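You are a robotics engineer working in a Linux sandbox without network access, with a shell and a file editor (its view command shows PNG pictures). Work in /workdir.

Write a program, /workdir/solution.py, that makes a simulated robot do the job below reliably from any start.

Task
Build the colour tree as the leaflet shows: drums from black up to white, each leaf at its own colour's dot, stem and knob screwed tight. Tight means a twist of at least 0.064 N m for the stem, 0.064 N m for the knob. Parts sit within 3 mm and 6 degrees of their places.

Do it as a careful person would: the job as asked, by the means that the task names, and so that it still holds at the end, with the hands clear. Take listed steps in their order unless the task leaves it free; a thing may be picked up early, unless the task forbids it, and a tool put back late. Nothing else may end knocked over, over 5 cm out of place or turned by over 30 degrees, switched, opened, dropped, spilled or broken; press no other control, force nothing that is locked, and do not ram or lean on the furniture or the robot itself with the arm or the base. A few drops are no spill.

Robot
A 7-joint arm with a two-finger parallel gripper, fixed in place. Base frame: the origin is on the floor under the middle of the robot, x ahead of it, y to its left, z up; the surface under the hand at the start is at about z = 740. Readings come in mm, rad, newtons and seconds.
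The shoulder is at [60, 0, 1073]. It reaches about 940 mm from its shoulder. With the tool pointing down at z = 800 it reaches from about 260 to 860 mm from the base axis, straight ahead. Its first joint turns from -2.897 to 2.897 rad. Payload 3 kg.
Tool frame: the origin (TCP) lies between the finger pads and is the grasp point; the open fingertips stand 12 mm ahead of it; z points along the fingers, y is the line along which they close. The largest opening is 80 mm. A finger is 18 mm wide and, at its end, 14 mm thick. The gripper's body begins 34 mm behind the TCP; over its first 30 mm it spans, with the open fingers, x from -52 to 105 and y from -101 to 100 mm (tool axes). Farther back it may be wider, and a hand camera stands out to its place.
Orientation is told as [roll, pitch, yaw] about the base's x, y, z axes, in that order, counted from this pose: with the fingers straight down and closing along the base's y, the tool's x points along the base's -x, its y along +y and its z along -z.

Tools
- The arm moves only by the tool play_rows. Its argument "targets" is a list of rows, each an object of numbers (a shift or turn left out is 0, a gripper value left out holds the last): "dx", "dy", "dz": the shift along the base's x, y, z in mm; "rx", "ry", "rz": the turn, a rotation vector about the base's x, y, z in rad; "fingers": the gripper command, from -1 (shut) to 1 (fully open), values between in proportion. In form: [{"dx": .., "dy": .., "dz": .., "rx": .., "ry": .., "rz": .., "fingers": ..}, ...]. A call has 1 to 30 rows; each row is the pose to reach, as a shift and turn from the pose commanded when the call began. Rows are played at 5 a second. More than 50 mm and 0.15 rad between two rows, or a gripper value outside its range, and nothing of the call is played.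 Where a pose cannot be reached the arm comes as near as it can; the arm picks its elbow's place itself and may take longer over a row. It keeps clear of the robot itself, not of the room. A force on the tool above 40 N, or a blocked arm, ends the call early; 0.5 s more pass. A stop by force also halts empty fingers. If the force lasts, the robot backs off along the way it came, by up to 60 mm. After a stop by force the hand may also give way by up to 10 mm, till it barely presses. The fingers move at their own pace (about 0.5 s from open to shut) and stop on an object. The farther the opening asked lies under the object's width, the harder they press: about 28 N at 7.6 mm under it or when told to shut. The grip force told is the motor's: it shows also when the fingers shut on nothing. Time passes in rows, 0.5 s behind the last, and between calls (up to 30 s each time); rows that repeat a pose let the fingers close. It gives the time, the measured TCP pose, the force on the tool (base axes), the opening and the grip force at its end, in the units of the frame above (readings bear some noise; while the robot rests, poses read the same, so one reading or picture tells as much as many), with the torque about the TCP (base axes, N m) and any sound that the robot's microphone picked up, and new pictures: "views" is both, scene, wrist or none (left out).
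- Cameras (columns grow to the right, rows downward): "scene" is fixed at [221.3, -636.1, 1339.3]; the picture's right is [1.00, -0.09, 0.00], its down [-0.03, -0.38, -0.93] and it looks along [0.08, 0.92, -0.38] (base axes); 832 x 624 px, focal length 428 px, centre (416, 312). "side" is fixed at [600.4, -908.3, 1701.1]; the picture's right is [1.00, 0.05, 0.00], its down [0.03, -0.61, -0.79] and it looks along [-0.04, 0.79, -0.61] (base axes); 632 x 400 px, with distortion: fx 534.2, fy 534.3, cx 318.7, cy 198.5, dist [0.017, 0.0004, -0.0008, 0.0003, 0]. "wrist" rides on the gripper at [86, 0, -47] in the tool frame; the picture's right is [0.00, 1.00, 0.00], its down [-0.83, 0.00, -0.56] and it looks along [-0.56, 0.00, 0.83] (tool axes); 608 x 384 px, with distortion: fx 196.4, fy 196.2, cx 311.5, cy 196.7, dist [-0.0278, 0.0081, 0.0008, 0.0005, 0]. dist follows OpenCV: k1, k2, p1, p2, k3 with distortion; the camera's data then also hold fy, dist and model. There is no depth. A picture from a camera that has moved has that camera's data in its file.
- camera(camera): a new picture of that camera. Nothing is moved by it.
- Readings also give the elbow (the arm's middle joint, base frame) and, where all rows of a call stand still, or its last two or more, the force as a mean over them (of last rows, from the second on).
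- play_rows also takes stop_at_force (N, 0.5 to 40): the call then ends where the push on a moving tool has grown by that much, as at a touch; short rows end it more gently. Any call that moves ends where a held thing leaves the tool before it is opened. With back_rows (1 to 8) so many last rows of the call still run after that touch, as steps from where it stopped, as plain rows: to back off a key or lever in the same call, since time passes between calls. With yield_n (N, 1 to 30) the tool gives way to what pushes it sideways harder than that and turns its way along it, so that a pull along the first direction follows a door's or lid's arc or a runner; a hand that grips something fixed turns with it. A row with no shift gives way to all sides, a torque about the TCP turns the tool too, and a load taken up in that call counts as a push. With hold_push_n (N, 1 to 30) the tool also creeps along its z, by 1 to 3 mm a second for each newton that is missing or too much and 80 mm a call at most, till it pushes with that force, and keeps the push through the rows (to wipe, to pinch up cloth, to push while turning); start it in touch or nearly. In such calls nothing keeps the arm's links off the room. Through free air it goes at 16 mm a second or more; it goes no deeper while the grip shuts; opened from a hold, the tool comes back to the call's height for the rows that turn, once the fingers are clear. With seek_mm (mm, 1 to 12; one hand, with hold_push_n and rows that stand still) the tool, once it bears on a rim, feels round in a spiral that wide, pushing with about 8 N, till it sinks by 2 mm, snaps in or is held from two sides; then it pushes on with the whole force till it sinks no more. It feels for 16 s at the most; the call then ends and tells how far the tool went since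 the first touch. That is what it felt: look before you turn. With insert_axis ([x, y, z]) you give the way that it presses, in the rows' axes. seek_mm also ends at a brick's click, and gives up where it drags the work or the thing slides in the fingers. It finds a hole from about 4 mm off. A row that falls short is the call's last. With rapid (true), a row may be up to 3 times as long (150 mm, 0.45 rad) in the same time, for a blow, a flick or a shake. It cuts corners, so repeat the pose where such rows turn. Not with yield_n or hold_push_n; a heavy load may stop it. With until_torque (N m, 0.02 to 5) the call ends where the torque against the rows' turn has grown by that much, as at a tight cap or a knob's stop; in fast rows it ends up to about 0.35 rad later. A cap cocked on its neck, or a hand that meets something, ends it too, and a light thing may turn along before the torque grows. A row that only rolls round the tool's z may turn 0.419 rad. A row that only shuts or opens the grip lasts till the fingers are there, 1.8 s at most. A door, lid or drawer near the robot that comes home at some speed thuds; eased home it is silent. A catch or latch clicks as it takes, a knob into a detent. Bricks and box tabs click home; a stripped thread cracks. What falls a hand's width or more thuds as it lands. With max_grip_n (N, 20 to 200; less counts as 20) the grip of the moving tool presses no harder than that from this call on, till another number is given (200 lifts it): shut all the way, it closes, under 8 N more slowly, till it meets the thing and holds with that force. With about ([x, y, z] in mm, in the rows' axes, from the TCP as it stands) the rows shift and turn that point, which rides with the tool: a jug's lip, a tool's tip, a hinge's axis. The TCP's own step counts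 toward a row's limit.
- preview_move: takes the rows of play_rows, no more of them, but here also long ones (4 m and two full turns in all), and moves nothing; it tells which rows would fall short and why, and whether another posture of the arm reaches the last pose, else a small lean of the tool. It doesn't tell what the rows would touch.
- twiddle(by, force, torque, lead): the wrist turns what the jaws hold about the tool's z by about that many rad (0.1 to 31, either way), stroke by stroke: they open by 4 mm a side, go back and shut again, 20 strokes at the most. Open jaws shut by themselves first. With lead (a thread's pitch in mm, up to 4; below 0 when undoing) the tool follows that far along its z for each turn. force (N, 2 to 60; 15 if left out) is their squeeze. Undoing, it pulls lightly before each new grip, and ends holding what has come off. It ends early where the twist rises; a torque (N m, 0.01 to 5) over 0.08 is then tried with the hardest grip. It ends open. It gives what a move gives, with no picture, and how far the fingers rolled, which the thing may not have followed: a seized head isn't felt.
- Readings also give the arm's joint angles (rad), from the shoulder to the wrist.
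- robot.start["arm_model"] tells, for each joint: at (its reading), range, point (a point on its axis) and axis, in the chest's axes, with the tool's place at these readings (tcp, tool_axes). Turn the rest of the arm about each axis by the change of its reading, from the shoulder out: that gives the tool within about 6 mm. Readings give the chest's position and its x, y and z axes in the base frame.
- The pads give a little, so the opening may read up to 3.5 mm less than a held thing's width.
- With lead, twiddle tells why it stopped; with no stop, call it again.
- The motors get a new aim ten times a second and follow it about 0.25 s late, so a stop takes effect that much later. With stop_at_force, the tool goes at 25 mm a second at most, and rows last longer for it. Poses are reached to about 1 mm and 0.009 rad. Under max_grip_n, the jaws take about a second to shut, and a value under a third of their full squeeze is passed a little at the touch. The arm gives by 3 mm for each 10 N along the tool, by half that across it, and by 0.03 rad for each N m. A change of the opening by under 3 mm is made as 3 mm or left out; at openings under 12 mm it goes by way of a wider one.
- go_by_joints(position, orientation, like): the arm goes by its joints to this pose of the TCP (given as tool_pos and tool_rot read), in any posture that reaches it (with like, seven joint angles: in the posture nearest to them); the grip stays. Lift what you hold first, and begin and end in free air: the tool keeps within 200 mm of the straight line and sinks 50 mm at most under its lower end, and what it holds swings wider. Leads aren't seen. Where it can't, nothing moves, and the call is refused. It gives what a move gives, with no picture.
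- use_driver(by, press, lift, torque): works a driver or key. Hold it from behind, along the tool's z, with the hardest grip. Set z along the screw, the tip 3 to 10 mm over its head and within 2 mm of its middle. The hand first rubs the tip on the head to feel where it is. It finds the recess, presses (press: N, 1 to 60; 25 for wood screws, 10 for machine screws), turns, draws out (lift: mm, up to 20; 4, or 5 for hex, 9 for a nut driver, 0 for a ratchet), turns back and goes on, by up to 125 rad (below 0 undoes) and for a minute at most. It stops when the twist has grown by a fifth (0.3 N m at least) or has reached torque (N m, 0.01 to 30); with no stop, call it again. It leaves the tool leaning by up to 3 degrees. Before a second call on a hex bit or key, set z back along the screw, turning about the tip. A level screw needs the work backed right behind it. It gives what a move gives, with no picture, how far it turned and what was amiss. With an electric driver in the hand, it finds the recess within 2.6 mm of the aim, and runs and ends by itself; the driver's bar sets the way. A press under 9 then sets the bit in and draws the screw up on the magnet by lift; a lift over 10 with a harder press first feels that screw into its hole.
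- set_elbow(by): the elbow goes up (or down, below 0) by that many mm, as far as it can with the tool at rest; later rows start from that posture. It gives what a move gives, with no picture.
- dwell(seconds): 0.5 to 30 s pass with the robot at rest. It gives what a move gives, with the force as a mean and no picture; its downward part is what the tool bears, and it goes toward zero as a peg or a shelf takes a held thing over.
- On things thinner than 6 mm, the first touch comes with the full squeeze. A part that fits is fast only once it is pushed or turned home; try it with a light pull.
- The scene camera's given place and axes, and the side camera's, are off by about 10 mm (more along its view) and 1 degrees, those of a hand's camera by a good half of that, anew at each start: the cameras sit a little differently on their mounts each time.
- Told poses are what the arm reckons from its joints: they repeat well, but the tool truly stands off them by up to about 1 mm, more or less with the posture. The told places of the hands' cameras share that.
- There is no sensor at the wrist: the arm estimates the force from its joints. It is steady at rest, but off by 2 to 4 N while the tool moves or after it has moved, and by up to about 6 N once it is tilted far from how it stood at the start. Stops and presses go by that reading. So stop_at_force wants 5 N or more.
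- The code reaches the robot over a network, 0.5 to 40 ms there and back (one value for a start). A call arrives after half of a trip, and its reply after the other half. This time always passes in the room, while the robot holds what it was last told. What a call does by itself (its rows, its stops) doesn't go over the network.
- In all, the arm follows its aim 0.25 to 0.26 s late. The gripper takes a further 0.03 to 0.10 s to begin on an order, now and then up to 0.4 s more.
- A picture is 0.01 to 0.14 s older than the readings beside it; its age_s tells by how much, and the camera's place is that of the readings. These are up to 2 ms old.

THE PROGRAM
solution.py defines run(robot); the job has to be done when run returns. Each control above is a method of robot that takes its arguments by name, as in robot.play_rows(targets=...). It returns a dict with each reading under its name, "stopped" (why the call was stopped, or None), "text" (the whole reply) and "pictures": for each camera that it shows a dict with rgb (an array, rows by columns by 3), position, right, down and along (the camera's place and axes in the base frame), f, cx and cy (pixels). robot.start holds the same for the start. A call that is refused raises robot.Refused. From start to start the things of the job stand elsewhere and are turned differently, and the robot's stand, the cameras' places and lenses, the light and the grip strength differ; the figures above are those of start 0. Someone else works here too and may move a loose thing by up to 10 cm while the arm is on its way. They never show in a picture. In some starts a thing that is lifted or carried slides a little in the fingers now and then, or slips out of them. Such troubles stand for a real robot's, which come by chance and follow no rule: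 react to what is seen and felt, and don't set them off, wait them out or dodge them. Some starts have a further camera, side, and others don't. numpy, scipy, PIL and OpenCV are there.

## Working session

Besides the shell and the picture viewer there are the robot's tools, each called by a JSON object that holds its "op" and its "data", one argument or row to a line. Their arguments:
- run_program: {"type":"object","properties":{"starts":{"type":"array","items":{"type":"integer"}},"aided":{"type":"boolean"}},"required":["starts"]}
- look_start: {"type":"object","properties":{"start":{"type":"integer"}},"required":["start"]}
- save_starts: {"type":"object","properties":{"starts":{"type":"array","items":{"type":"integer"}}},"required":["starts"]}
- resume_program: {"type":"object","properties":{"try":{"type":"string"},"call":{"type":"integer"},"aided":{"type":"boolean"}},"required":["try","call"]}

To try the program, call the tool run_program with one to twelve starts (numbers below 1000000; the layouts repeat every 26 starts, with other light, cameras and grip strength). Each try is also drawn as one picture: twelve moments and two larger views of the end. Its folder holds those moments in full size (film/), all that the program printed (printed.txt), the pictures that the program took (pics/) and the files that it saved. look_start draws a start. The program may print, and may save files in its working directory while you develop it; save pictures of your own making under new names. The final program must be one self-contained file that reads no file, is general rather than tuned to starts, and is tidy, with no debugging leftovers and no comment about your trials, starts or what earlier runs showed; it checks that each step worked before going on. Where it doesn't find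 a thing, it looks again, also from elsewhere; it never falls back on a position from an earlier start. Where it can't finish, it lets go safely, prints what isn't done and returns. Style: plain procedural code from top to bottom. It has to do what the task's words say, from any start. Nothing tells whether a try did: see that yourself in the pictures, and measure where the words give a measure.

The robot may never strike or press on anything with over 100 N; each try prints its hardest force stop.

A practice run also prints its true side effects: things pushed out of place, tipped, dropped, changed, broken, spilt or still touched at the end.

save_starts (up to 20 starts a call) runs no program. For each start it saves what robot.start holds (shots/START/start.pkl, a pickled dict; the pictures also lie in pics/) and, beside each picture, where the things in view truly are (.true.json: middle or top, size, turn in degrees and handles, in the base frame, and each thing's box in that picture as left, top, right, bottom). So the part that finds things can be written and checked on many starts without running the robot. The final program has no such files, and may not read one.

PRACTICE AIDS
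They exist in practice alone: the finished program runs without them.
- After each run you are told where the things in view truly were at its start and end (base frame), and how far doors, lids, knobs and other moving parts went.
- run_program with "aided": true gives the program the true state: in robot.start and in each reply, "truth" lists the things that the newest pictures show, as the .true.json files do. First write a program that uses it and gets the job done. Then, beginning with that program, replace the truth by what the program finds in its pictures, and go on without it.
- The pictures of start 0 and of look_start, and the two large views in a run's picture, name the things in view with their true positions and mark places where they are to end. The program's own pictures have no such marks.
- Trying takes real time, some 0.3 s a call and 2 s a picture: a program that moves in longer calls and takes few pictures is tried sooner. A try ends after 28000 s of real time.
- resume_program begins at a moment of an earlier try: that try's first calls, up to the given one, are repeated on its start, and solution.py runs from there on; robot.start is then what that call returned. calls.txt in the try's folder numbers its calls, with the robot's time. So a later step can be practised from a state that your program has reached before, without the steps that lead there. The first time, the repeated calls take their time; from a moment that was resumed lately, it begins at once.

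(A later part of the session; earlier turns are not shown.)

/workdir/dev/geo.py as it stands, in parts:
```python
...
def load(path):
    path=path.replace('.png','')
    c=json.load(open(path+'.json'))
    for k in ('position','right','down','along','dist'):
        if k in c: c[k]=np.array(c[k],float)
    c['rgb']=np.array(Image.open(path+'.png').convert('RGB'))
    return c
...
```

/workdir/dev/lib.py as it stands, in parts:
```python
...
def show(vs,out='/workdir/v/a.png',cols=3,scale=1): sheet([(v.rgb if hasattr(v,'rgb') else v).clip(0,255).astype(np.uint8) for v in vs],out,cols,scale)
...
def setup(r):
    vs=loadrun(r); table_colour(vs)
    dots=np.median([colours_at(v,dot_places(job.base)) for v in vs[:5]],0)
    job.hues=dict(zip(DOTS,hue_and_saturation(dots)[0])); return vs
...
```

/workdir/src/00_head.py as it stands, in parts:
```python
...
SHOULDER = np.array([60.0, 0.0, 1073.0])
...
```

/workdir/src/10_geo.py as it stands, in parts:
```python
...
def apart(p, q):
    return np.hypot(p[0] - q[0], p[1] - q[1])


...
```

```bash
cd /workdir && cat src/50_leaves.py dev/dbg.py dev/lib.py
```

```text
# ---------------------------------------------------------------- seeing the leaves
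# A standing leaf is (x, y, angle): its straight edge and the way its stepped edge faces.

def hue_and_saturation(rgb):
    """Of colours as they would look in a light where the table has its usual colour."""
    balanced = (np.asarray(rgb) * np.array([150, 118, 82]) / job.table_colour / 255).astype(np.float32)
    hsv = cv2.cvtColor(balanced.reshape(1, -1, 3), cv2.COLOR_RGB2HSV).reshape(balanced.shape)
    return np.radians(hsv[..., 0]), hsv[..., 1] * np.clip(hsv[..., 2] / 0.12, 0, 1)


def likeness(name, hue, saturation):
    """How much colours look like the leaf of that name, from 0 to 1."""
    to_others = np.array([wrap(other - job.hues[name]) for key, other in job.hues.items() if key != name])
    off = wrap(hue - job.hues[name])
    gap = np.where(off > 0, to_others[to_others > 0].min(), -to_others[to_others < 0].max())
    least = 0.15 + 0.42 * np.exp(-(wrap(hue - np.radians(30)) / np.radians(25)) ** 2)
    return np.exp(-(off / (0.5 * gap)) ** 4) * np.clip((saturation - least) / 0.15, 0, 1)


def colour_volume(views, points, names):
    """For each name, the share of the views in which each point has that leaf's colour."""
    total, count = np.zeros((len(names),) + points.shape[:-1], np.float32), 0.0
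    for view in views:
        distance = np.linalg.norm(points - view.place, axis=-1)
        seen = in_sight(view, points) * np.minimum(1, (300 / distance) ** 2)
        hue, saturation = hue_and_saturation(colours_at(view, points))
        total += [likeness(name, hue, saturation) * seen for name in names]
        count = count + seen
    return total / (count + 0.2 * len(views))


def match_leaf(views, name, middle, floor=RACK_FLOOR):
    """The standing leaf near middle that best explains the views' colours: (score, leaf)."""
    step, widths = 2.0, np.array(LEAVES[name][:1] + LEAVES[name][:4]) * CELL
    depths = np.array([1, 12, 36, 60, 84])
    weights = np.array([4.0, 1.0, 1.0, 0.7, 0.4])
    grid = level_grid(at_height(middle, floor + LEAF_HEIGHT), 90, step)
    volume = colour_volume(views, grid - depths[:, None, None, None] * UP, [name])[0]
    offsets = level_grid(np.zeros(3), 60, step)
    best = (-1.0, None)
    for angle in np.arange(120) * np.pi / 60:
        along, across = offsets @ heading(angle) + 40, offsets @ heading(angle + np.pi / 2)
        score = 0
        for layer, width, weight in zip(volume, widths, weights):
            on = np.exp(-(across / 2) ** 2) * np.clip(np.minimum(along, width - along) / 2 + 0.5, 0, 1)
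            near = (np.abs(across) < 9) & (along > -14) & (along < width + 14)
            kernel = on / on.sum() - 0.7 * near / near.sum()
            score = score + weight * cv2.filter2D(layer, -1, kernel.astype(np.float32), borderType=cv2.BORDER_CONSTANT)
        peak = np.unravel_index(score.argmax(), score.shape)
        if score[peak] > best[0]:
            best = (score[peak], np.array([*(grid[peak] - 40 * heading(angle))[:2], angle]))
    return best[0] / weights.sum(), best[1]


def slots_apart(leaf, other):
    """How many slots of one rack other stands to the left of leaf, or None if they don't share one."""
    shift = at_height(other, 0) - at_height(leaf, 0)
    along, across = shift @ heading(leaf[2]), shift @ heading(leaf[2] + np.pi / 2)
    count = int(round(across / RACK_PITCH))
    parallel = abs(wrap(other[2] - leaf[2])) < 0.14 and abs(along) < 7 + 0.07 * abs(across)
    return count if parallel and abs(across - count * RACK_PITCH) < 5 and abs(count) < 5 else None


def rack_slot(rack, number):
    """The pose of a leaf in that slot of a rack, which is given as the pose of its slot 0."""
    return np.array([*(rack[:2] + number * RACK_PITCH * heading(rack[2] + np.pi / 2)[:2]), rack[2]])


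def top_edge(leaf, name, top=RACK_FLOOR + LEAF_HEIGHT):
    return at_height(leaf, top) + np.arange(4, LEAVES[name][0] * CELL - 3, 2.0)[:, None] * heading(leaf[2])


def find_leaves(views, names):
    """Where the named leaves stand. Clear ones give the racks, whose other slots are then tried."""
    grid = level_grid(at_height(job.base, RACK_FLOOR + LEAF_HEIGHT), 560, 4.0)
    volumes = colour_volume(views, grid - np.array([2, 30])[:, None, None, None] * UP, names).mean(1)
    loose = {}
    for name, volume in zip(names, volumes):
        volume = blurred(volume, 3) - 0.7 * blurred(volume, 9)
        peaks = (volume == cv2.dilate(volume, np.ones((25, 25)))) & (volume >= 0.6 * volume.max())
        likely = grid[peaks][np.argsort(-volume[peaks])[:2]]
        loose[name] = max((match_leaf(views, name, p) for p in likely), key=lambda match: match[0])
    found, free = {}, []
    for seed in sorted(loose, key=lambda name: -loose[name][0]):
        if seed in found:
            continue
        numbers = {name: slots_apart(loose[seed][1], loose[name][1]) for name in loose if name not in found}
        numbers = {name: k for name, k in numbers.items() if k or name == seed}
        if len(numbers) < 2:
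            continue

        def misfit(rack):
            errors = np.array([rack_slot(rack, k) - loose[name][1] for name, k in numbers.items()])
            return np.r_[errors[:, :2].ravel(), 50 * wrap(errors[:, 2])]

        rack = least_squares(misfit, loose[seed][1]).x
        found.update({name: rack_slot(rack, k) for name, k in numbers.items()})
        free += [rack_slot(rack, k) for k in range(max(numbers.values()) - 4, min(numbers.values()) + 5)
                 if k not in numbers.values()]
    for name in [name for name in names if name not in found]:
        options = free + [loose[name][1]]
        scores = [colour_volume(views, top_edge(leaf, name) - UP, [name]).mean() for leaf in options]
        scores[-1] *= 0.4 if free else 1
        trace('leaf', name, np.array(scores))
        if max(scores) > 0.04:
            found[name] = options[int(np.argmax(scores))]
    return found


# A leaf's full pose is (corner, axes): the outer lower corner of its foot, and as columns the
# ways toward its stepped edge, through its thickness and toward its top.

def leaf_pose(leaf, floor, tilt=0.0):
    """The full pose of a leaf that stands on floor, leaning outward by tilt."""
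    along, across = heading(leaf[2]), heading(leaf[2] + np.pi / 2)
    return at_height(leaf, floor) + FOOT_LENGTH * along, turned(across * tilt) @ np.array([along, across, UP]).T


def leaf_boxes(name):
    """The rows and the foot of a leaf as (left, bottom, right, top), counted from its corner."""
    rows = [(-FOOT_LENGTH, LEAF_HEIGHT - ROW * (k + 1), cells * CELL - FOOT_LENGTH, LEAF_HEIGHT - ROW * k)
            for k, cells in enumerate(LEAVES[name])]
    return np.array(rows + [(-FOOT_LENGTH, 0, 0, LEAF_HEIGHT - 5 * ROW)])


def bearing(eye, points):
    """The angle from straight down toward the straight edge, at which eye sees points of a leaf."""
    return np.arctan2(eye[0] - points[..., 0], eye[2] - points[..., -1])


def pierce(name, eye, bearings):
    """The points at which sight lines in a leaf's plane enter it and leave it."""
    ways = -np.stack([np.sin(bearings), np.zeros_like(bearings), np.cos(bearings)], -1)
    t = (leaf_boxes(name).reshape(-1, 2, 2) - eye[::2]) / (ways[:, None, None, ::2] + 1e-9)
    enter, leave = t.min(2).max(2), t.max(2).min(2)
    hit = enter <= leave
    enter, leave = np.where(hit, enter, 400).min(1), np.where(hit, leave, 0).max(1)
    return [eye * [1, 0, 1] + ways * depth[:, None] for depth in (enter, leave)]


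def leaf_corners(name, eye):
    """The corners of a leaf that eye sees, by rising bearing."""
    boxes = leaf_boxes(name)
    corners = np.unique(np.concatenate([boxes[:1, [0, 3]], boxes[:, [2, 1]], boxes[:, [2, 3]]]), axis=0)
    corners = corners[np.argsort(bearing(eye, corners))]
    met = [pierce(name, eye, bearing(eye, corners) + off)[0][:, ::2] for off in (-0.002, 0.002)]
    return corners[np.min([np.linalg.norm(m - corners, axis=1) for m in met], 0) < 4]


def fit_leaf_sideways(view, name, pose, held, reach):
    """Corrects a leaf's pose across its plane, from the two sides of the strip that it makes edge-on."""
    corner, axes = pose
    eye = (camera_pose(view)[0] - corner) @ axes
    ends = bearing(eye, leaf_corners(name, eye)[[0, -1]])
    bearings = np.linspace(ends[0] + 0.015, ends[1] - 0.03, 70)
    near, far = pierce(name, eye, bearings)
    used = (np.linalg.norm(near - eye, axis=1) < 300) & (near[:, 2] > (-1 if held else 25))
    near, far = near[used], far[used]
    nearer = np.linalg.norm(near - eye, axis=1) / np.linalg.norm(far - eye, axis=1)
    ticks = np.arange(-2 * reach - 6, 2 * reach + 6, 0.2)
    edges = edge_strength(view, corner + near @ axes.T, np.tile(axes[:, 1], (len(near), 1)), ticks)
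    lever = (1 - near[:, 2] / LEAF_HEIGHT) if held else (near[:, 0] + 34) / 51
    offsets, turns = np.meshgrid(np.arange(-reach, reach, 0.15) * (0.4 if held else 1), np.arange(-reach, reach, 0.15))
    middle = offsets[..., None] + turns[..., None] * lever
    rows = np.broadcast_to(np.arange(len(near)), middle.shape)
    score = 0
    for side in (-1, 1):
        edge = middle + side * LEAF_HALF
        edge = side * np.maximum(side * edge, side * (eye[1] + (edge - eye[1]) * nearer))
        score = score + map_coordinates(edges, [rows, (edge - ticks[0]) / 0.2], order=1).mean(2) / 2
    peak = np.unravel_index(score.argmax(), score.shape)
    offset, turn = offsets[peak], turns[peak]
    if held:
        return (corner + axes[:, 1] * (offset + turn), axes @ turned([turn / LEAF_HEIGHT, 0, 0])), score[peak]
    return (corner + axes[:, 1] * (offset + turn * 34 / 51), axes @ turned([0, 0, turn / 51])), score[peak]


def fit_leaf_lengthwise(view, name, pose, held, reach):
    """Corrects a leaf's pose within its plane, from where its corners cross the strip."""
    corner, axes = pose
    eye = (camera_pose(view)[0] - corner) @ axes
    corners = leaf_corners(name, eye)
    ends, step = bearing(eye, corners[[0, -1]]), 0.001
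    bearings = np.arange(ends[0] - 0.2, ends[1] + 0.2, step)
    near = pierce(name, eye, np.clip(bearings, ends[0] + 0.002, ends[1] - 0.002))[0]
    depth = np.minimum(np.linalg.norm((near - eye)[:, ::2], axis=1), 250)
    points = eye * [1, 0, 1] - depth[:, None] * np.stack([np.sin(bearings), 0 * bearings, np.cos(bearings)], -1)
    points = corner + (points[:, None] + np.outer([-0.9, 0, 0.9], [0, 1, 0])) @ axes.T
    line = colours_at(view, points).mean(1)
    slope = np.linalg.norm(gaussian_filter1d(line, 3, axis=0, order=1), axis=1) * 5
    edges = slope / (slope + 0.1 * np.linalg.norm(gaussian_filter1d(line, 8, axis=0), axis=1) + 3)
    edges *= project(view, points[:, 1])[:, 1] < view.rgb.shape[0] - 40
    clues = [0.5 * edges] * len(corners)
    for end, inward in ((0, 1), (-1, -1)):
        inside = inward * (bearings - ends[end])
        own = np.median(line[(inside > 0.04) & (inside < 0.12)], 0)
        alike = np.exp(-np.sum((tint(line) - tint(own)) ** 2, axis=1) / 0.13 ** 2)
        alike = gaussian_filter1d(alike * np.minimum(1, 2.2 * line.sum(1) / (own.sum() + 1)), 8)
        clues[end] = edges * (0.3 + 2 * np.clip(np.roll(alike, -16 * inward) - np.roll(alike, 16 * inward), 0, 1))
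    slides = np.arange(-3, 12.1, 0.5) if held else [0.0]
    tilts = np.arange(-0.1, 0.101, 0.005) if held else [0.0]
    shift, slide, tilt = np.meshgrid(np.arange(-reach, reach, 0.2), slides, tilts)
    pivot = np.array([-34.0, LEAF_HEIGHT - 8])
    score = -0.06 * np.log1p((slide / 1.2) ** 2 + (tilt / 0.012) ** 2) - 0.002 * shift ** 2 * held
    for point, clue in zip(corners, clues):
        if held or point[1] > 25:
            x, z = point - pivot
            moved = np.stack([point[0] + shift + tilt * z, point[1] - slide - tilt * x], -1)
            score = score + np.interp(bearing(eye, moved), bearings, clue)
    peak = np.unravel_index(score.argmax(), score.shape)
    trace('lengthwise', name, shift[peak], slide[peak], tilt[peak], score[peak])
    pivot = np.array([pivot[0], 0, pivot[1]])
    new_axes = axes @ turned([0, tilt[peak], 0])
    return (corner + axes @ (pivot + [shift[peak], 0, -slide[peak]]) - new_axes @ pivot, new_axes), score[peak]


def fit_leaf(view, name, pose, held):
    """A leaf's pose from an edge-on view, and how clearly its sides and its corners show."""
    pose, _ = fit_leaf_sideways(view, name, pose, held, 7.0)
    pose, corners = fit_leaf_lengthwise(view, name, pose, held, 9.0)
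    pose, sides = fit_leaf_sideways(view, name, pose, held, 2.0)
    return pose, sides, corners


def colour_name(view, name, pose):
    """The name of the dot whose hue the top edge of a leaf at that pose comes nearest to."""
    spots = [(x - FOOT_LENGTH, 0, LEAF_HEIGHT) for x in np.arange(6, LEAVES[name][0] * CELL - 4, 2.0)]
    hue, saturation = hue_and_saturation(np.median(colours_at(view, pose[0] + spots @ pose[1].T), 0))
    return min(job.hues, key=lambda key: abs(wrap(job.hues[key] - hue))) if saturation > 0.2 else None


import pickle as _pk
np.set_printoptions(suppress=True, linewidth=200)
_log=open('log.txt','w')
def trace(*a):
    _log.write(' '.join(str(np.round(x,3) if isinstance(x,(np.ndarray,float,np.floating)) else x) for x in a)+'\n'); _log.flush()
_n=[0]
def keep(view):
    _n[0]+=1
    d=dict(vars(view)); d['rgb']=view.rgb.astype(np.uint8); d['truth']=job.reply.get('truth'); d['mount']=job.mount; d['base']=getattr(job,'base',None)
    _pk.dump(d,open('view%03d.pkl'%_n[0],'wb')); trace('view',_n[0])
def dump_state(name='state.pkl'):
    _pk.dump({k:v for k,v in vars(job).items() if k not in ('robot','reply')},open(name,'wb'))
def load_state(path,robot):
    vars(job).update(_pk.load(open(path,'rb'))); job.robot=robot; note(robot.start)
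def brief(tag):
    t=[l for l in job.reply['text'].split('\n') if not l.startswith(('chest','elbow','joint','pictures','tool_rot'))]
    trace(tag,'|','; '.join(t))

def over(name,h,lat=0,rad=0):
    a=job.base[2]+DOT_ANGLES[list(DOTS).index(name)]
    p=at_height(job.base,BASE_TOP+128+h)+(SLOT_START+34+rad)*heading(a)+lat*heading(a+np.pi/2)
    return p,within_wrist_range((a+np.pi,0,0),p)
def foot(name,x=0):
    p,a=over(name,0); F=np.array([heading(a[0]+np.pi),heading(a[0]-np.pi/2),UP])
    return F@(job.tcp+job.tool@[x,0,128]-(p-128*UP))
import sys, glob, pickle, json, os, time
sys.path.insert(0,'/workdir/dev')
import numpy as np
from PIL import Image
from geo import sheet, truth
np.set_printoptions(suppress=True,precision=3,linewidth=200)
def trace(*a): print(*[np.round(x,3) if isinstance(x,(np.ndarray,float,np.floating)) else x for x in a])
for _f in sorted(glob.glob('/workdir/src/[0-9]*.py')): exec(compile(open(_f).read(),_f,'exec'))
job.mount=np.zeros(6)
def save(im,path='/workdir/v/a.png',g=1.0,k=1):
    im=np.clip(np.asarray(im,float),0,255); im=(255*(im/255)**g).astype(np.uint8)
    if k!=1: im=cv2.resize(im,None,fx=k,fy=k,interpolation=cv2.INTER_CUBIC)
    Image.fromarray(im).save(path)
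def loadv(f):
    d=pickle.load(open(f,'rb')); d['rgb']=d['rgb'].astype(np.float32); return SimpleNamespace(**d)
def loadrun(r):
    vs=[loadv(f) for f in sorted(glob.glob(f'/workdir/runs/{r}/view*.pkl'))]
    m=[v for v in vs if v.base is not None]
    if m: job.mount=m[0].mount; job.base=m[0].base
    return vs
def show(vs,out='/workdir/v/a.png',cols=3,scale=1): sheet([(v.rgb if hasattr(v,'rgb') else v).clip(0,255).astype(np.uint8) for v in vs],out,cols,scale)
def table_colour(vs):
    ring=at_height(job.base,TABLE)+135*heading(np.arange(90)*np.pi/45)
    job.table_colour=np.median(np.concatenate([colours_at(v,ring)[in_sight(v,ring)] for v in vs[1:6]]),0)
def truth_of(vs):
    T={}
    for v in vs:
        for t in v.truth or []: T[t['name'].replace(' colour leaf','')]=t
    return T
R10=sorted(r for r in os.listdir('/workdir/runs') if r[:3]=='010')
def setup(r):
    vs=loadrun(r); table_colour(vs)
    dots=np.median([colours_at(v,dot_places(job.base)) for v in vs[:5]],0)
    job.hues=dict(zip(DOTS,hue_and_saturation(dots)[0])); return vs
def true_leaf(t):
    a=np.radians(t['yaw']); return np.array([*(np.array(t['centre'])-heading(a)*t['size'][0]/2)[:2],a])
def overlay(v,name,pose,box=(100,384,230,390),k=3):
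    im=cv2.resize((255*(v.rgb/255)**0.7).astype(np.uint8),None,fx=k,fy=k,interpolation=cv2.INTER_CUBIC)
    eye=(camera_pose(v)[0]-pose[0])@pose[1]
    for x,z in leaf_corners(name,eye):
        for y in (-1,1):
            a,b=((project(v,pose[0]+np.array([[x,2*y,z],[x,4*y,z]])@pose[1].T)+0.5)*k-0.5)
            cv2.line(im,tuple((a*16).astype(int)),tuple((b*16).astype(int)),(255,255,255),1,cv2.LINE_AA,4)
    return im[box[0]*k:box[1]*k,box[2]*k:box[3]*k]
```

View /workdir/start0/pics/000_scene.png

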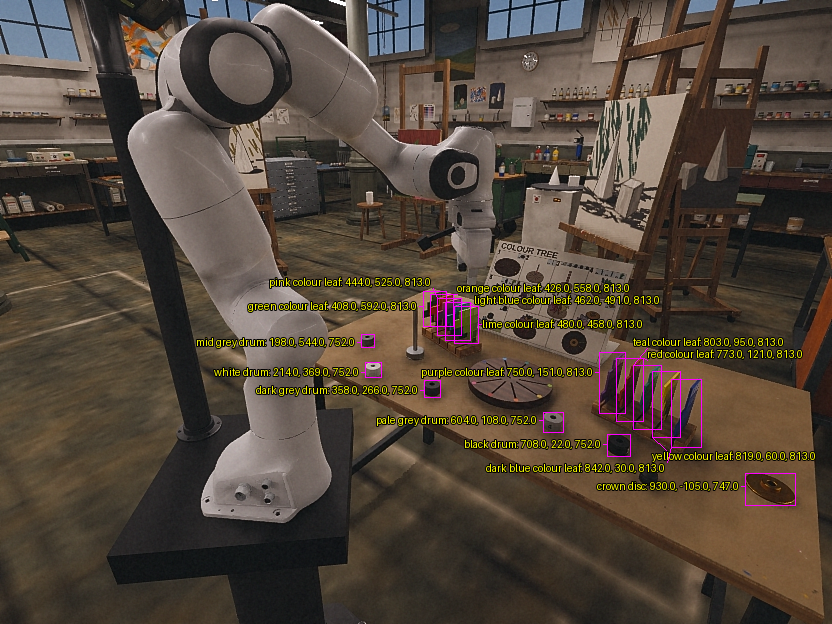

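```bash
cd /workdir && cat dev/x2.py dev/x3.py; cat dev/x4.py | head -80; ls shots/0 shots/0/pics; python3 - <<'E'
import json
d=json.load(open('/workdir/shots/0/pics/000_scene.true.json'))
for t in (d if isinstance(d,list) else d.get('things',d)): print(t)
E
```

```text
def pick(name):
    leaf=job.leaves[name]
    for i in range(2):
        att=(leaf[2]+np.pi,0,0); p=at_height(leaf,915)+34*heading(leaf[2])
        travel(p,att,clear=915 if i else 1030,opening=30,picture=True)
        leaf=refine_leaf(snapshot(),name,leaf)
    att=within_wrist_range((leaf[2]+np.pi,0,0),p); p=at_height(leaf,874)+34*heading(leaf[2])
    move(p+UP*25,att,opening=18); move(p,att,rest=2); move(p,att,rest=1)
    set_fingers(0); snapshot()
    move(p+UP*30,att,step=10); move(p+UP*160,att,rest=2,picture=True); snapshot()
    return leaf,att,p
def over(name,h,lat=0,rad=0):
    a=job.base[2]+DOT_ANGLES[list(DOTS).index(name)]
    p=at_height(job.base,BASE_TOP+128+h)+(SLOT_START+34+rad)*heading(a)+lat*heading(a+np.pi/2)
    return p,within_wrist_range((a+np.pi,0,0),p)
def run(robot):
    job.robot=robot; job.mount=np.zeros(6); note(robot.start)
    v=find_base(); v+=survey(); job.leaves=find_leaves(v,list(LEAVES))
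    dump_state()
    for name in ['light blue','purple','orange','green']:
        leaf,att,p0=pick(name)
        p,a=over(name,18); travel(p,a,clear=1034,picture=True); update_base(snapshot())
        p,a=over(name,18); move(p,a,rest=2,picture=True); update_base(snapshot())
        p,a=over(name,4); move(p,a,rest=2,picture=True); update_base(snapshot())
        dump_state('state_'+name+'.pkl')
        if name=='green': break
        travel(p0+UP*26,att,clear=1034); move(p0+UP*26,att,rest=1); move(p0-UP*2,att,step=2,stop_at_force=6); brief('back'); set_fingers(14); move(job.tcp+UP*40)
    for lat,rad in ((0,0),(2,0),(-2,0),(0,1.5),(1.5,-1.5)):
        p,a=over(name,1.5,lat,rad); move(p,a,rest=1); move(p,a,rest=1)
        note(robot.play_rows(targets=[{}]*10,hold_push_n=8,seek_mm=5)); brief('seek %s %s'%(lat,rad))
        trace('   rel',(job.tcp-over(name,0)[0])@np.array([heading(a[0]+np.pi),heading(a[0]-np.pi/2),UP]).T)
        move(at_height(job.tcp,BASE_TOP+128+18),step=5); p,a=over(name,18); move(p,a,rest=2,picture=True); update_base(snapshot())
STATE=b'\x80\x04\x95\xbe\x05\x00\x00\x00\x00\x00\x00}\x94(\x8c\x05mount\x94\x8c\x16numpy._core.multiarray\x94\x8c\x0c_reconstruct\x94\x93\x94\x8c\x05numpy\x94\x8c\x07ndarray\x94\x93\x94K\x00\x85\x94C\x01b\x94\x87\x94R\x94(K\x01K\x06\x85\x94h\x05\x8c\x05dtype\x94\x93\x94\x8c\x02f8\x94\x89\x88\x87\x94R\x94(K\x03\x8c\x01<\x94NNNJ\xff\xff\xff\xffJ\xff\xff\xff\xffK\x00t\x94b\x89C0\r(]\n\xefm\x01@qw\x13)\x81h\xe8?\xa6\xbdu\x8e\xb9\xb4\x18\xc0"\xa6\xe1I\t\xc9a?\x98\xdfi]y\xb3\x8d\xbf\xad,\t\xb3nmM?\x94t\x94b\x8c\x03tcp\x94h\x04h\x07K\x00\x85\x94h\t\x87\x94R\x94(K\x01K\x03\x85\x94h\x11\x89C\x18fffff&\x7f@\x00\x00\x00\x00\x00 y@\x9a\x99\x99\x99\x99\x05\x8c@\x94t\x94b\x8c\x04tool\x94h\x04h\x07K\x00\x85\x94h\t\x87\x94R\x94(K\x01K\x03K\x03\x86\x94h\x11\x89CH\xec\x1a8d2\xc9\xc3?#0\xaevU\x9d\xef?\x1d\x02/\xe5e\xb6|?Uy\x87\x9cU\x9d\xef?\x8c\xec\xde\xe6\x96\xca\xc3\xbf\x17d\xbek\x14\x87x?\x8b\xbd\xb2\xd8\xf8\xab|?m\xaa\xdb\x9cC\x93x?DBN\xdf\xa6\xff\xef\xbf\x94t\x94b\x8c\x08attitude\x94h\x04h\x07K\x00\x85\x94h\t\x87\x94R\x94(K\x01K\x03\x85\x94h\x11\x89C\x18\x97\x97\x00\xc9\x8e:\x12@\x00\xea&1\x08\xac|?\x00\x80j\xbct\x93x?\x94t\x94b\x8c\x07opening\x94G@\x0b333333\x8c\x04base\x94h\x04h\x07K\x00\x85\x94h\t\x87\x94R\x94(K\x01K\x03\x85\x94h\x11\x89C\x189\xf8\xe5\x9eH\x95~@1\xcaz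,\xad\xb0u@d\xc3M\xa5Q\x17\xc4?\x94t\x94b\x8c\x0ctable_colour\x94h\x04h\x07K\x00\x85\x94h\t\x87\x94R\x94(K\x01K\x03\x85\x94h\x0e\x8c\x02f4\x94\x89\x88\x87\x94R\x94(K\x03h\x12NNNJ\xff\xff\xff\xffJ\xff\xff\xff\xffK\x00t\x94b\x89C\x0c\x00I\xd9B\x00\xe7\xb1B\x00\xc8tB\x94t\x94b\x8c\x04hues\x94}\x94(\x8c\x05green\x94h\x02\x8c\x06scalar\x94\x93\x94h\x0e\x8c\x02f4\x94\x89\x88\x87\x94R\x94(K\x03h\x12NNNJ\xff\xff\xff\xffJ\xff\xff\xff\xffK\x00t\x94bC\x04\xcbw\x18@\x94\x86\x94R\x94\x8c\x04teal\x94hBhEC\x04\xc8\xb7M@\x94\x86\x94R\x94\x8c\nlight blue\x94hBhEC\x04\xf0\xa4f@\x94\x86\x94R\x94\x8c\tdark blue\x94hBhEC\x04a\xdcz@\x94\x86\x94R\x94\x8c\x06purple\x94hBhEC\x040\xc0\x98@\x94\x86\x94R\x94\x8c\x04pink\x94hBhEC\x04\xba\xed\xba@\x94\x86\x94R\x94\x8c\x03red\x94hBhEC\x04 \xaf\xf0=\x94\x86\x94R\x94\x8c\x06orange\x94hBhEC\x04}\xbf\xdf>\x94\x86\x94R\x94\x8c\x06yellow\x94hBhEC\x04U\x06N?\x94\x86\x94R\x94\x8c\x04lime\x94hBhEC\x04\xae1\x9e?\x94\x86\x94R\x94u\x8c\x06leaves\x94}\x94(hJh\x04h\x07K\x00\x85\x94h\t\x87\x94R\x94(K\x01K\x03\x85\x94h\x11\x89C\x18\xfd\'p\xed\x03\x17\x86@\xf3\xcbS)\x97\xc3p@|n\x7fE\xf3\xc9\x11@\x94t\x94bhRh\x04h\x07K\x00\x85\x94h\t\x87\x94R\x94(K\x01K\x03\x85\x94h\x11\x89C\x18\xe3\xb8\x81\xa2\xc3a\x88@B\xdc\x81j\xd0\to@|n\x7fE\xf3\xc9\x11@\x94t\x94bhVh\x04h\x07K\x00\x85\x94h\t\x87\x94R\x94(K\x01K\x03\x85\x94h\x11\x89C\x18\x17\x97^8D\xcc\x83@\xc5\xa9f\x1dF\x02r@|n\x7fE\xf3\xc9\x11@\x94t\x94bhfh\x04h\x07K\x00\x85\x94h\t\x87\x94R\x94(K\x01K\x03\x85\x94h\x11\x89C\x18p\xf0\xf8\xc7c<\x87@\n]J\xaf?$p@|n\x7fE\xf3\xc9\x11@\x94t\x94bh^h\x04h\x07K\x00\x85\x94h\t\x87\x94R\x94(K\x01K\x03\x85\x94h\x11\x89C\x18\x8a_\xe7\x12\xa4\xf1\x84@\xdc:]\xa3\xeebq@|n\x7fE\xf3\xc9\x11@\x94t\x94bhNh\x04h\x07K\x00\x85\x94h\t\x87\x94R\x94(K\x01K\x03\x85\x94h\x11\x89C\x18`\xb1\x18B\x95\x0cy@\x9f\xcbl60\xc0\x80@\xe9\x15\x8e(wV\x10@\x94t\x94bh@h\x04h\x07K\x00\x85\x94h\t\x87\x94R\x94(K\x01K\x03\x85\x94h\x11\x89C\x18\xa6G\xcc\x84\x8aHs@U\xfa\x9e\x00\xfa\xd7\x82@\xe9\x15\x8e(wV\x10@\x94t\x94bhjh\x04h\x07K\x00\x85\x94h\t\x87\x94R\x94(K\x01K\x03\x85\x94h\x11\x89C\x18H\x7f\x87\xd6\x98\xf8z@\xb8f\xb1\x9d\x97\r\x80@\xe9\x15\x8e(wV\x10@\x94t\x94bhZh\x04h\x07K\x00\x85\x94h\t\x87\x94R\x94(K\x01K\x03\x85\x94h\x11\x89C\x18w\xe3\xa9\xad\x91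 w@\x860(\xcf\xc8r\x81@\xe9\x15\x8e(wV\x10@\x94t\x94bhbh\x04h\x07K\x00\x85\x94h\t\x87\x94R\x94(K\x01K\x03\x85\x94h\x11\x89C\x18\x8f\x15;\x19\x8e4u@n\x95\xe3ga%\x82@\xe9\x15\x8e(wV\x10@\x94t\x94buu.'
def run(robot):
    vars(job).update(_pk.loads(STATE)); job.robot=robot; note(robot.start)
    name='light blue'; p,a=over(name,0); u,w=heading(a[0]+np.pi),heading(a[0]-np.pi/2)
    def rows(ds,**k): note(robot.play_rows(targets=[dict(zip(('dx','dy','dz'),map(float,d))) for d in ds],**k))
    for i in range(3):
        rows([[0,0,0]]*2); trace('still',foot(name),job.attitude-a)
    for d in [0.3]*8+[-0.3]*8:
        rows([w*d]); trace('step',d,foot(name),job.attitude-a)
    for d in [-0.5]*4+[0.5]*4:
        rows([UP*d]); trace('z',d,foot(name),job.attitude-a)
    for lat,rad in ((0,0),(2,0),(-2,0),(0,1.5),(1.5,-1.5)):
        p,a=over(name,1.5,lat,rad); move(p,a,rest=1); trace('before',foot(name))
        note(robot.play_rows(targets=[{}]*10,hold_push_n=8,seek_mm=5)); trace('seek',lat,rad,[l for l in job.reply['text'].split('\n') if ':' not in l[:18] or 'force' in l or 'time' in l])
        trace('   rel',foot(name))
        move(at_height(job.tcp,BASE_TOP+128+18),step=5); p,a=over(name,18); move(p,a,rest=2,picture=True); update_base(snapshot())
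def pose(name,rad,lat,h,tilt):
    a=job.base[2]+DOT_ANGLES[list(DOTS).index(name)]; u,w=heading(a),heading(a+np.pi/2)
    A=turned(w*tilt)@np.array([u,w,UP]).T; T=A@np.diag([1.,-1,-1])
    return at_height(job.base,BASE_TOP+h)+(90.5+rad)*u+lat*w-T@[34,0,128],T
def go(name,*a,**k):
    p,T=pose(name,*a); move(p,within_wrist_range(attitude_of(T),p),**k)
def run(robot):
    vars(job).update(_pk.loads(STATE)); job.robot=robot; note(robot.start)
    name='light blue'; th=0.12
    for lat,amp in ((0,0),(0,2),(1,2),(-1,2),(1.5,3),(-1.5,3),(0.5,1.5),(-0.5,1.5),(2.5,3.5),(0,0),(0,0)):
        go(name,-1.5,lat,1.5,th,rest=1); b=foot(name,34)
        zs=np.linspace(0.5,-2.5,13); ls=[0,.5,1,.5,0,-.5,-1,-.5,0,.5,1,.5,0]
        s=play([pose(name,-1.5,lat+amp*l,z,th) for l,z in zip(ls,zs)]); m=foot(name,34); F=job.reply['ft_force']
        s=play([(job.tcp-UP*d,job.tool) for d in (1,2,3,4)],stop_at_force=6); c=foot(name,34)
        trace('try',lat,amp,'before',b,'swept',m,F,'deep',c,job.reply['ft_force'],bool(s))
        if c[2]<-4.5:
            s=play([pose(name,0.7,0,-6,t) for t in (th,th,.1,.08,.06,.04,.02,0)]+[pose(name,0,0,z,0) for z in (-8,-10,-12,-14,-16)],stop_at_force=8)
            trace('   down',foot(name,34),job.attitude[1:],job.reply['ft_force'],bool(s))
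            if foot(name,34)[2]<-12:
                set_fingers(12); go(name,0,0,-14,0,rest=1); set_fingers(0)
        move(at_height(job.tcp,BASE_TOP+128+18),step=5); go(name,0,0,18,0,rest=2,picture=True); update_base(snapshot())
shots/0:
pics
start.pkl

shots/0/pics:
000_scene.json
000_scene.png
000_scene.true.json
000_side.json
000_side.png
000_side.true.json
000_wrist.json
000_wrist.png
000_wrist.true.json
{'name': 'red colour leaf', 'centre': [773.0, 121.0, 813.0], 'size': [85.0, 4.0, 133.0], 'yaw': -143.0, 'tilt': 0, 'foot_top_z': [746.0, 879.0], 'box': [616, 358, 643, 421]}
{'name': 'orange colour leaf', 'centre': [426.0, 558.0, 813.0], 'size': [85.0, 4.0, 133.0], 'yaw': -152.0, 'tilt': 0, 'foot_top_z': [746.0, 879.0], 'box': [430, 294, 453, 326]}
{'name': 'yellow colour leaf', 'centre': [819.0, 60.0, 813.0], 'size': [85.0, 4.0, 133.0], 'yaw': -143.0, 'tilt': 0, 'foot_top_z': [746.0, 879.0], 'box': [652, 371, 680, 437]}
{'name': 'lime colour leaf', 'centre': [480.0, 458.0, 813.0], 'size': [85.0, 4.0, 133.0], 'yaw': -152.0, 'tilt': 0, 'foot_top_z': [746.0, 879.0], 'box': [454, 306, 478, 343]}
{'name': 'green colour leaf', 'centre': [408.0, 592.0, 813.0], 'size': [85.0, 4.0, 133.0], 'yaw': -152.0, 'tilt': 0, 'foot_top_z': [746.0, 879.0], 'box': [423, 291, 446, 326]}
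{'name': 'teal colour leaf', 'centre': [803.0, 95.0, 813.0], 'size': [68.0, 4.0, 133.0], 'yaw': -143.0, 'tilt': 0, 'foot_top_z': [746.0, 879.0], 'box': [633, 365, 661, 429]}
{'name': 'light blue colour leaf', 'centre': [462.0, 491.0, 813.0], 'size': [85.0, 4.0, 133.0], 'yaw': -152.0, 'tilt': 0, 'foot_top_z': [746.0, 879.0], 'box': [445, 302, 470, 340]}
{'name': 'dark blue colour leaf', 'centre': [842.0, 30.0, 813.0], 'size': [85.0, 4.0, 133.0], 'yaw': -143.0, 'tilt': 0, 'foot_top_z': [746.0, 879.0], 'box': [671, 379, 701, 447]}
{'name': 'purple colour leaf', 'centre': [750.0, 151.0, 813.0], 'size': [85.0, 4.0, 133.0], 'yaw': -143.0, 'tilt': 0, 'foot_top_z': [746.0, 879.0], 'box': [599, 352, 625, 413]}
{'name': 'pink colour leaf', 'centre': [444.0, 525.0, 813.0], 'size': [85.0, 4.0, 133.0], 'yaw': -152.0, 'tilt': 0, 'foot_top_z': [746.0, 879.0], 'box': [437, 298, 461, 335]}
{'name': 'black drum', 'centre': [708.0, 22.0, 752.0], 'size': [40.0, 38.0, 24.0], 'yaw': 30.0, 'tilt': 0, 'foot_top_z': [740.0, 764.0], 'box': [607, 434, 630, 456]}
{'name': 'dark grey drum', 'centre': [358.0, 266.0, 752.0], 'size': [40.0, 38.0, 24.0], 'yaw': 98.0, 'tilt': 0, 'foot_top_z': [740.0, 764.0], 'box': [424, 380, 440, 397]}
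{'name': 'mid grey drum', 'centre': [198.0, 544.0, 752.0], 'size': [40.0, 38.0, 24.0], 'yaw': 73.0, 'tilt': 0, 'foot_top_z': [740.0, 764.0], 'box': [361, 334, 374, 347]}
{'name': 'pale grey drum', 'centre': [604.0, 108.0, 752.0], 'size': [40.0, 38.0, 24.0], 'yaw': -38.0, 'tilt': 0, 'foot_top_z': [740.0, 764.0], 'box': [543, 412, 563, 432]}
{'name': 'white drum', 'centre': [214.0, 369.0, 752.0], 'size': [40.0, 38.0, 24.0], 'yaw': -86.0, 'tilt': 0, 'foot_top_z': [740.0, 764.0], 'box': [365, 362, 381, 377]}
{'name': 'crown disc', 'centre': [930.0, -105.0, 747.0], 'size': [72.0, 68.0, 14.0], 'yaw': 153.0, 'tilt': 0, 'foot_top_z': [740.0, 754.0], 'box': [745, 473, 795, 505]}
```

```bash
cd /workdir/dev && cat geo.py | head -60; python3 - <<'E'
from lib import *
vs=setup('010_start26'); show(vs[:12],cols=3,scale=0.85)
import json
for s in range(26):
    T={}
    for f in glob.glob(f'/workdir/shots/{s}/pics/*.true.json'):
        d=json.load(open(f))
        for t in (d if isinstance(d,list) else d.get('things',d)): T[t['name']]=t
    out=[]
    for n,t in T.items():
        if 'leaf' not in n: out.append('%s(%d,%d|%d)'%(n.split()[0][:5],t['centre'][0],t['centre'][1],apart(t['centre'],SHOULDER)))
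    L=sorted(int(apart(t['centre'],SHOULDER)) for n,t in T.items() if 'leaf' in n)
    print(s,' '.join(out),'| leaves',L)
E
```

```text
import numpy as np, cv2, json, pickle, glob
from PIL import Image
def load(path):
    path=path.replace('.png','')
    c=json.load(open(path+'.json'))
    for k in ('position','right','down','along','dist'):
        if k in c: c[k]=np.array(c[k],float)
    c['rgb']=np.array(Image.open(path+'.png').convert('RGB'))
    return c
def axes(c): return np.array([c['right'],c['down'],c['along']],float)
def project(c,P):
    q=(np.asarray(P,float)-c['position'])@axes(c).T
    x=q[...,0]/q[...,2]; y=q[...,1]/q[...,2]
    k1,k2,p1,p2,k3=c.get('dist',np.zeros(5))
    r=x*x+y*y; g=1+r*(k1+r*(k2+r*k3))
    xd=x*g+2*p1*x*y+p2*(r+2*x*x); yd=y*g+p1*(r+2*y*y)+2*p2*x*y
    return np.stack([c['cx']+c['f']*xd,c['cy']+c.get('fy',c['f'])*yd],-1)
def rays(c,uv):
    uv=np.asarray(uv,float)
    xd=(uv[...,0]-c['cx'])/c['f']; yd=(uv[...,1]-c['cy'])/c.get('fy',c['f'])
    k1,k2,p1,p2,k3=c.get('dist',np.zeros(5))
    x,y=xd.copy(),yd.copy()
    for _ in range(12):
        r=x*x+y*y; g=1+r*(k1+r*(k2+r*k3))
        x,y=(xd-2*p1*x*y-p2*(r+2*x*x))/g,(yd-p1*(r+2*y*y)-2*p2*x*y)/g
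    return np.stack([x,y,np.ones_like(x)],-1)@axes(c)
def onplane(c,uv,z):
    d=rays(c,uv); t=(z-c['position'][2])/d[...,2]
    return c['position']+d*t[...,None]
def ortho(c,z,x0,x1,y0,y1,res=1.0):
    X,Y=np.meshgrid(np.arange(x0,x1,res),np.arange(y1,y0,-res))
    uv=project(c,np.stack([X,Y,np.full_like(X,z)],-1)).astype(np.float32)
    return cv2.remap(c['rgb'],uv[...,0],uv[...,1],cv2.INTER_CUBIC)
def truth(s):
    T={}
    for f in glob.glob(f'/workdir/shots/{s}/pics/*.true.json'):
        for t in json.load(open(f))['things']: T[t['name']]=t
    return T
def sheet(files,out,cols=3,scale=1,gamma=1):
    ims=[Image.open(f).convert('RGB') if isinstance(f,str) else Image.fromarray(f) for f in files]
    w=max(i.width for i in ims); h=max(i.height for i in ims)
    w=int(w*scale);h=int(h*scale)
    W=Image.new('RGB',(w*cols,h*((len(ims)+cols-1)//cols)))
    for i,im in enumerate(ims): W.paste(im.resize((int(im.width*scale),int(im.height*scale)),Image.LANCZOS),(w*(i%cols),h*(i//cols)))
    if gamma!=1: W=Image.fromarray((255*(np.array(W)/255.)**gamma).astype(np.uint8))
    W.save(out)
from scipy.spatial.transform import Rotation as Rot
def fix(c,x):
    c=dict(c); A=axes(c); c['position']=c['position']+x[:3]@A
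    A=Rot.from_rotvec(x[3:6]).as_matrix().T@A
    c['right'],c['down'],c['along']=A
    return c
def plane(c,o,u,v,ur,vr,res):
    U,V=np.meshgrid(np.arange(ur[0],ur[1],res),np.arange(vr[1],vr[0],-res))
    uv=project(c,np.array(o,float)+U[...,None]*np.array(u)+V[...,None]*np.array(v)).astype(np.float32)
    return cv2.remap(c['rgb'],uv[...,0],uv[...,1],cv2.INTER_CUBIC)
def grid(im,ur,vr,res,du=10,dv=10,g=0.6):
    im=(255*(im/255.)**g).astype(np.uint8)
    for u in np.arange(np.ceil(ur[0]/du)*du,ur[1],du):
        x=int(round((u-ur[0])/res)); im[::6,x:x+1]=(255,255,255); cv2.putText(im,str(int(u)),(x-6,10),0,0.3,(255,255,0))
0 black(708,22|648) dark(358,266|399) mid(198,544|561) pale(604,108|554) white(214,369|399) crown(930,-105|876) | leaves [621, 634, 650, 667, 686, 706, 723, 749, 761, 782]
1 black(670,61|613) dark(416,413|545) mid(295,448|505) pale(589,16|529) white(308,307|394) crown(500,154|466) | leaves [674, 702, 702, 705, 711, 718, 728, 737, 761, 792]
2 black(511,37|452) dark(321,177|315) mid(117,377|381) pale(631,122|583) white(236,348|389) crown(798,-126|748) | leaves [478, 483, 492, 503, 517, 685, 692, 708, 711, 723]
3 black(680,56|622) dark(360,264|399) mid(132,454|459) pale(549,35|490) white(296,375|443) crown(782,-124|732) | leaves [545, 557, 573, 590, 609, 708, 708, 712, 717, 717]
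4 black(550,-26|490) dark(290,326|398) mid(225,350|386) pale(474,28|414) white(317,178|312) crown(681,-156|640) | leaves [531, 536, 545, 556, 570, 629, 658, 693, 718, 749]
5 black(626,60|569) dark(394,257|421) mid(185,457|473) pale(489,159|457) white(316,384|461) crown(705,-39|646) | leaves [619, 640, 662, 685, 709, 709, 711, 711, 715, 717]
6 black(624,142|581) dark(255,422|464) mid(163,502|512) pale(471,196|455) white(283,493|541) crown(727,95|673) | leaves [647, 655, 666, 678, 692, 706, 729, 760, 779, 805]
7 black(644,101|592) dark(407,312|466) mid(214,617|635) pale(689,195|658) white(388,515|610) crown(760,70|703) | leaves [730, 745, 746, 760, 762, 779, 783, 793, 798, 814]
8 black(731,68|674) dark(440,300|484) mid(480,371|560) pale(604,133|560) white(380,465|564) crown(801,-60|743) | leaves [694, 694, 696, 696, 700, 777, 788, 809, 814, 830]
9 black(638,112|588) dark(463,455|607) mid(349,442|528) pale(535,141|495) white(426,331|493) crown(726,13|666) | leaves [722, 733, 741, 745, 760, 769, 775, 803, 828, 858]
10 black(531,-28|471) dark(300,234|335) mid(237,397|434) pale(462,16|402) white(320,326|416) crown(859,30|799) | leaves [543, 559, 576, 594, 616, 617, 626, 644, 650, 665]
11 black(588,-44|529) dark(364,201|364) mid(143,477|484) pale(483,148|448) white(273,419|470) crown(569,88|516) | leaves [636, 645, 655, 667, 681, 697, 709, 730, 737, 754]
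12 black(443,123|402) dark(303,273|365) mid(123,542|545) pale(546,144|506) white(215,407|435) crown(660,48|601) | leaves [591, 593, 596, 602, 610, 614, 643, 679, 705, 737]
13 black(464,180|442) dark(207,387|413) mid(111,694|695) pale(464,284|493) white(115,474|477) crown(536,110|488) | leaves [633, 648, 673, 684, 699, 704, 708, 721, 734, 748]
14 black(565,-49|507) dark(335,257|376) mid(162,424|436) pale(607,46|548) white(252,314|368) crown(675,-135|629) | leaves [495, 502, 511, 523, 537, 709, 712, 723, 725, 732]
15 black(631,-23|571) dark(382,318|452) mid(315,448|515) pale(425,153|395) white(291,324|397) crown(716,-168|677) | leaves [598, 605, 614, 623, 636, 737, 747, 768, 773, 788]
16 black(542,107|493) dark(239,328|373) mid(251,422|463) pale(480,80|427) white(151,415|424) crown(382,188|372) | leaves [578, 596, 624, 638, 639, 652, 661, 666, 682, 700]
17 black(621,-144|579) dark(410,132|374) mid(215,408|436) pale(558,-35|499) white(371,220|380) crown(690,-35|630) | leaves [511, 511, 513, 515, 519, 714, 750, 789, 822, 859]
18 black(634,-22|574) dark(437,184|419) mid(352,388|485) pale(557,20|497) white(426,331|493) crown(719,-106|667) | leaves [627, 629, 632, 639, 647, 658, 678, 707, 722, 747]
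19 black(770,-3|710) dark(386,285|433) mid(356,424|517) pale(686,103|634) white(472,347|538) crown(873,-16|813) | leaves [694, 697, 701, 708, 716, 734, 770, 808, 842, 878]
20 black(720,24|660) dark(515,82|462) mid(342,374|468) pale(611,4|551) white(457,269|479) crown(829,-80|773) | leaves [576, 593, 613, 633, 656, 760, 786, 818, 839, 868]
21 black(605,42|546) dark(267,487|529) mid(166,534|544) pale(514,172|485) white(296,414|476) crown(926,100|871) | leaves [651, 678, 683, 688, 701, 716, 720, 731, 748, 783]
22 black(622,54|564) dark(313,440|507) mid(248,412|452) pale(527,181|500) white(172,446|459) crown(743,-65|686) | leaves [582, 593, 607, 623, 626, 640, 656, 691, 718, 750]
23 black(696,23|636) dark(380,265|415) mid(329,422|500) pale(622,85|568) white(252,456|494) crown(755,-47|696) | leaves [686, 686, 689, 693, 700, 745, 773, 807, 831, 861]
24 black(629,42|570) dark(427,253|445) mid(274,357|416) pale(713,5|653) white(418,356|504) crown(875,-130|825) | leaves [662, 663, 663, 666, 667, 749, 779, 815, 842, 874]
25 black(500,-389|587) dark(412,-9|352) mid(474,270|494) pale(569,-305|593) white(414,114|371) crown(416,-374|516) | leaves [493, 516, 540, 566, 593, 668, 691, 722, 740, 767]
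```

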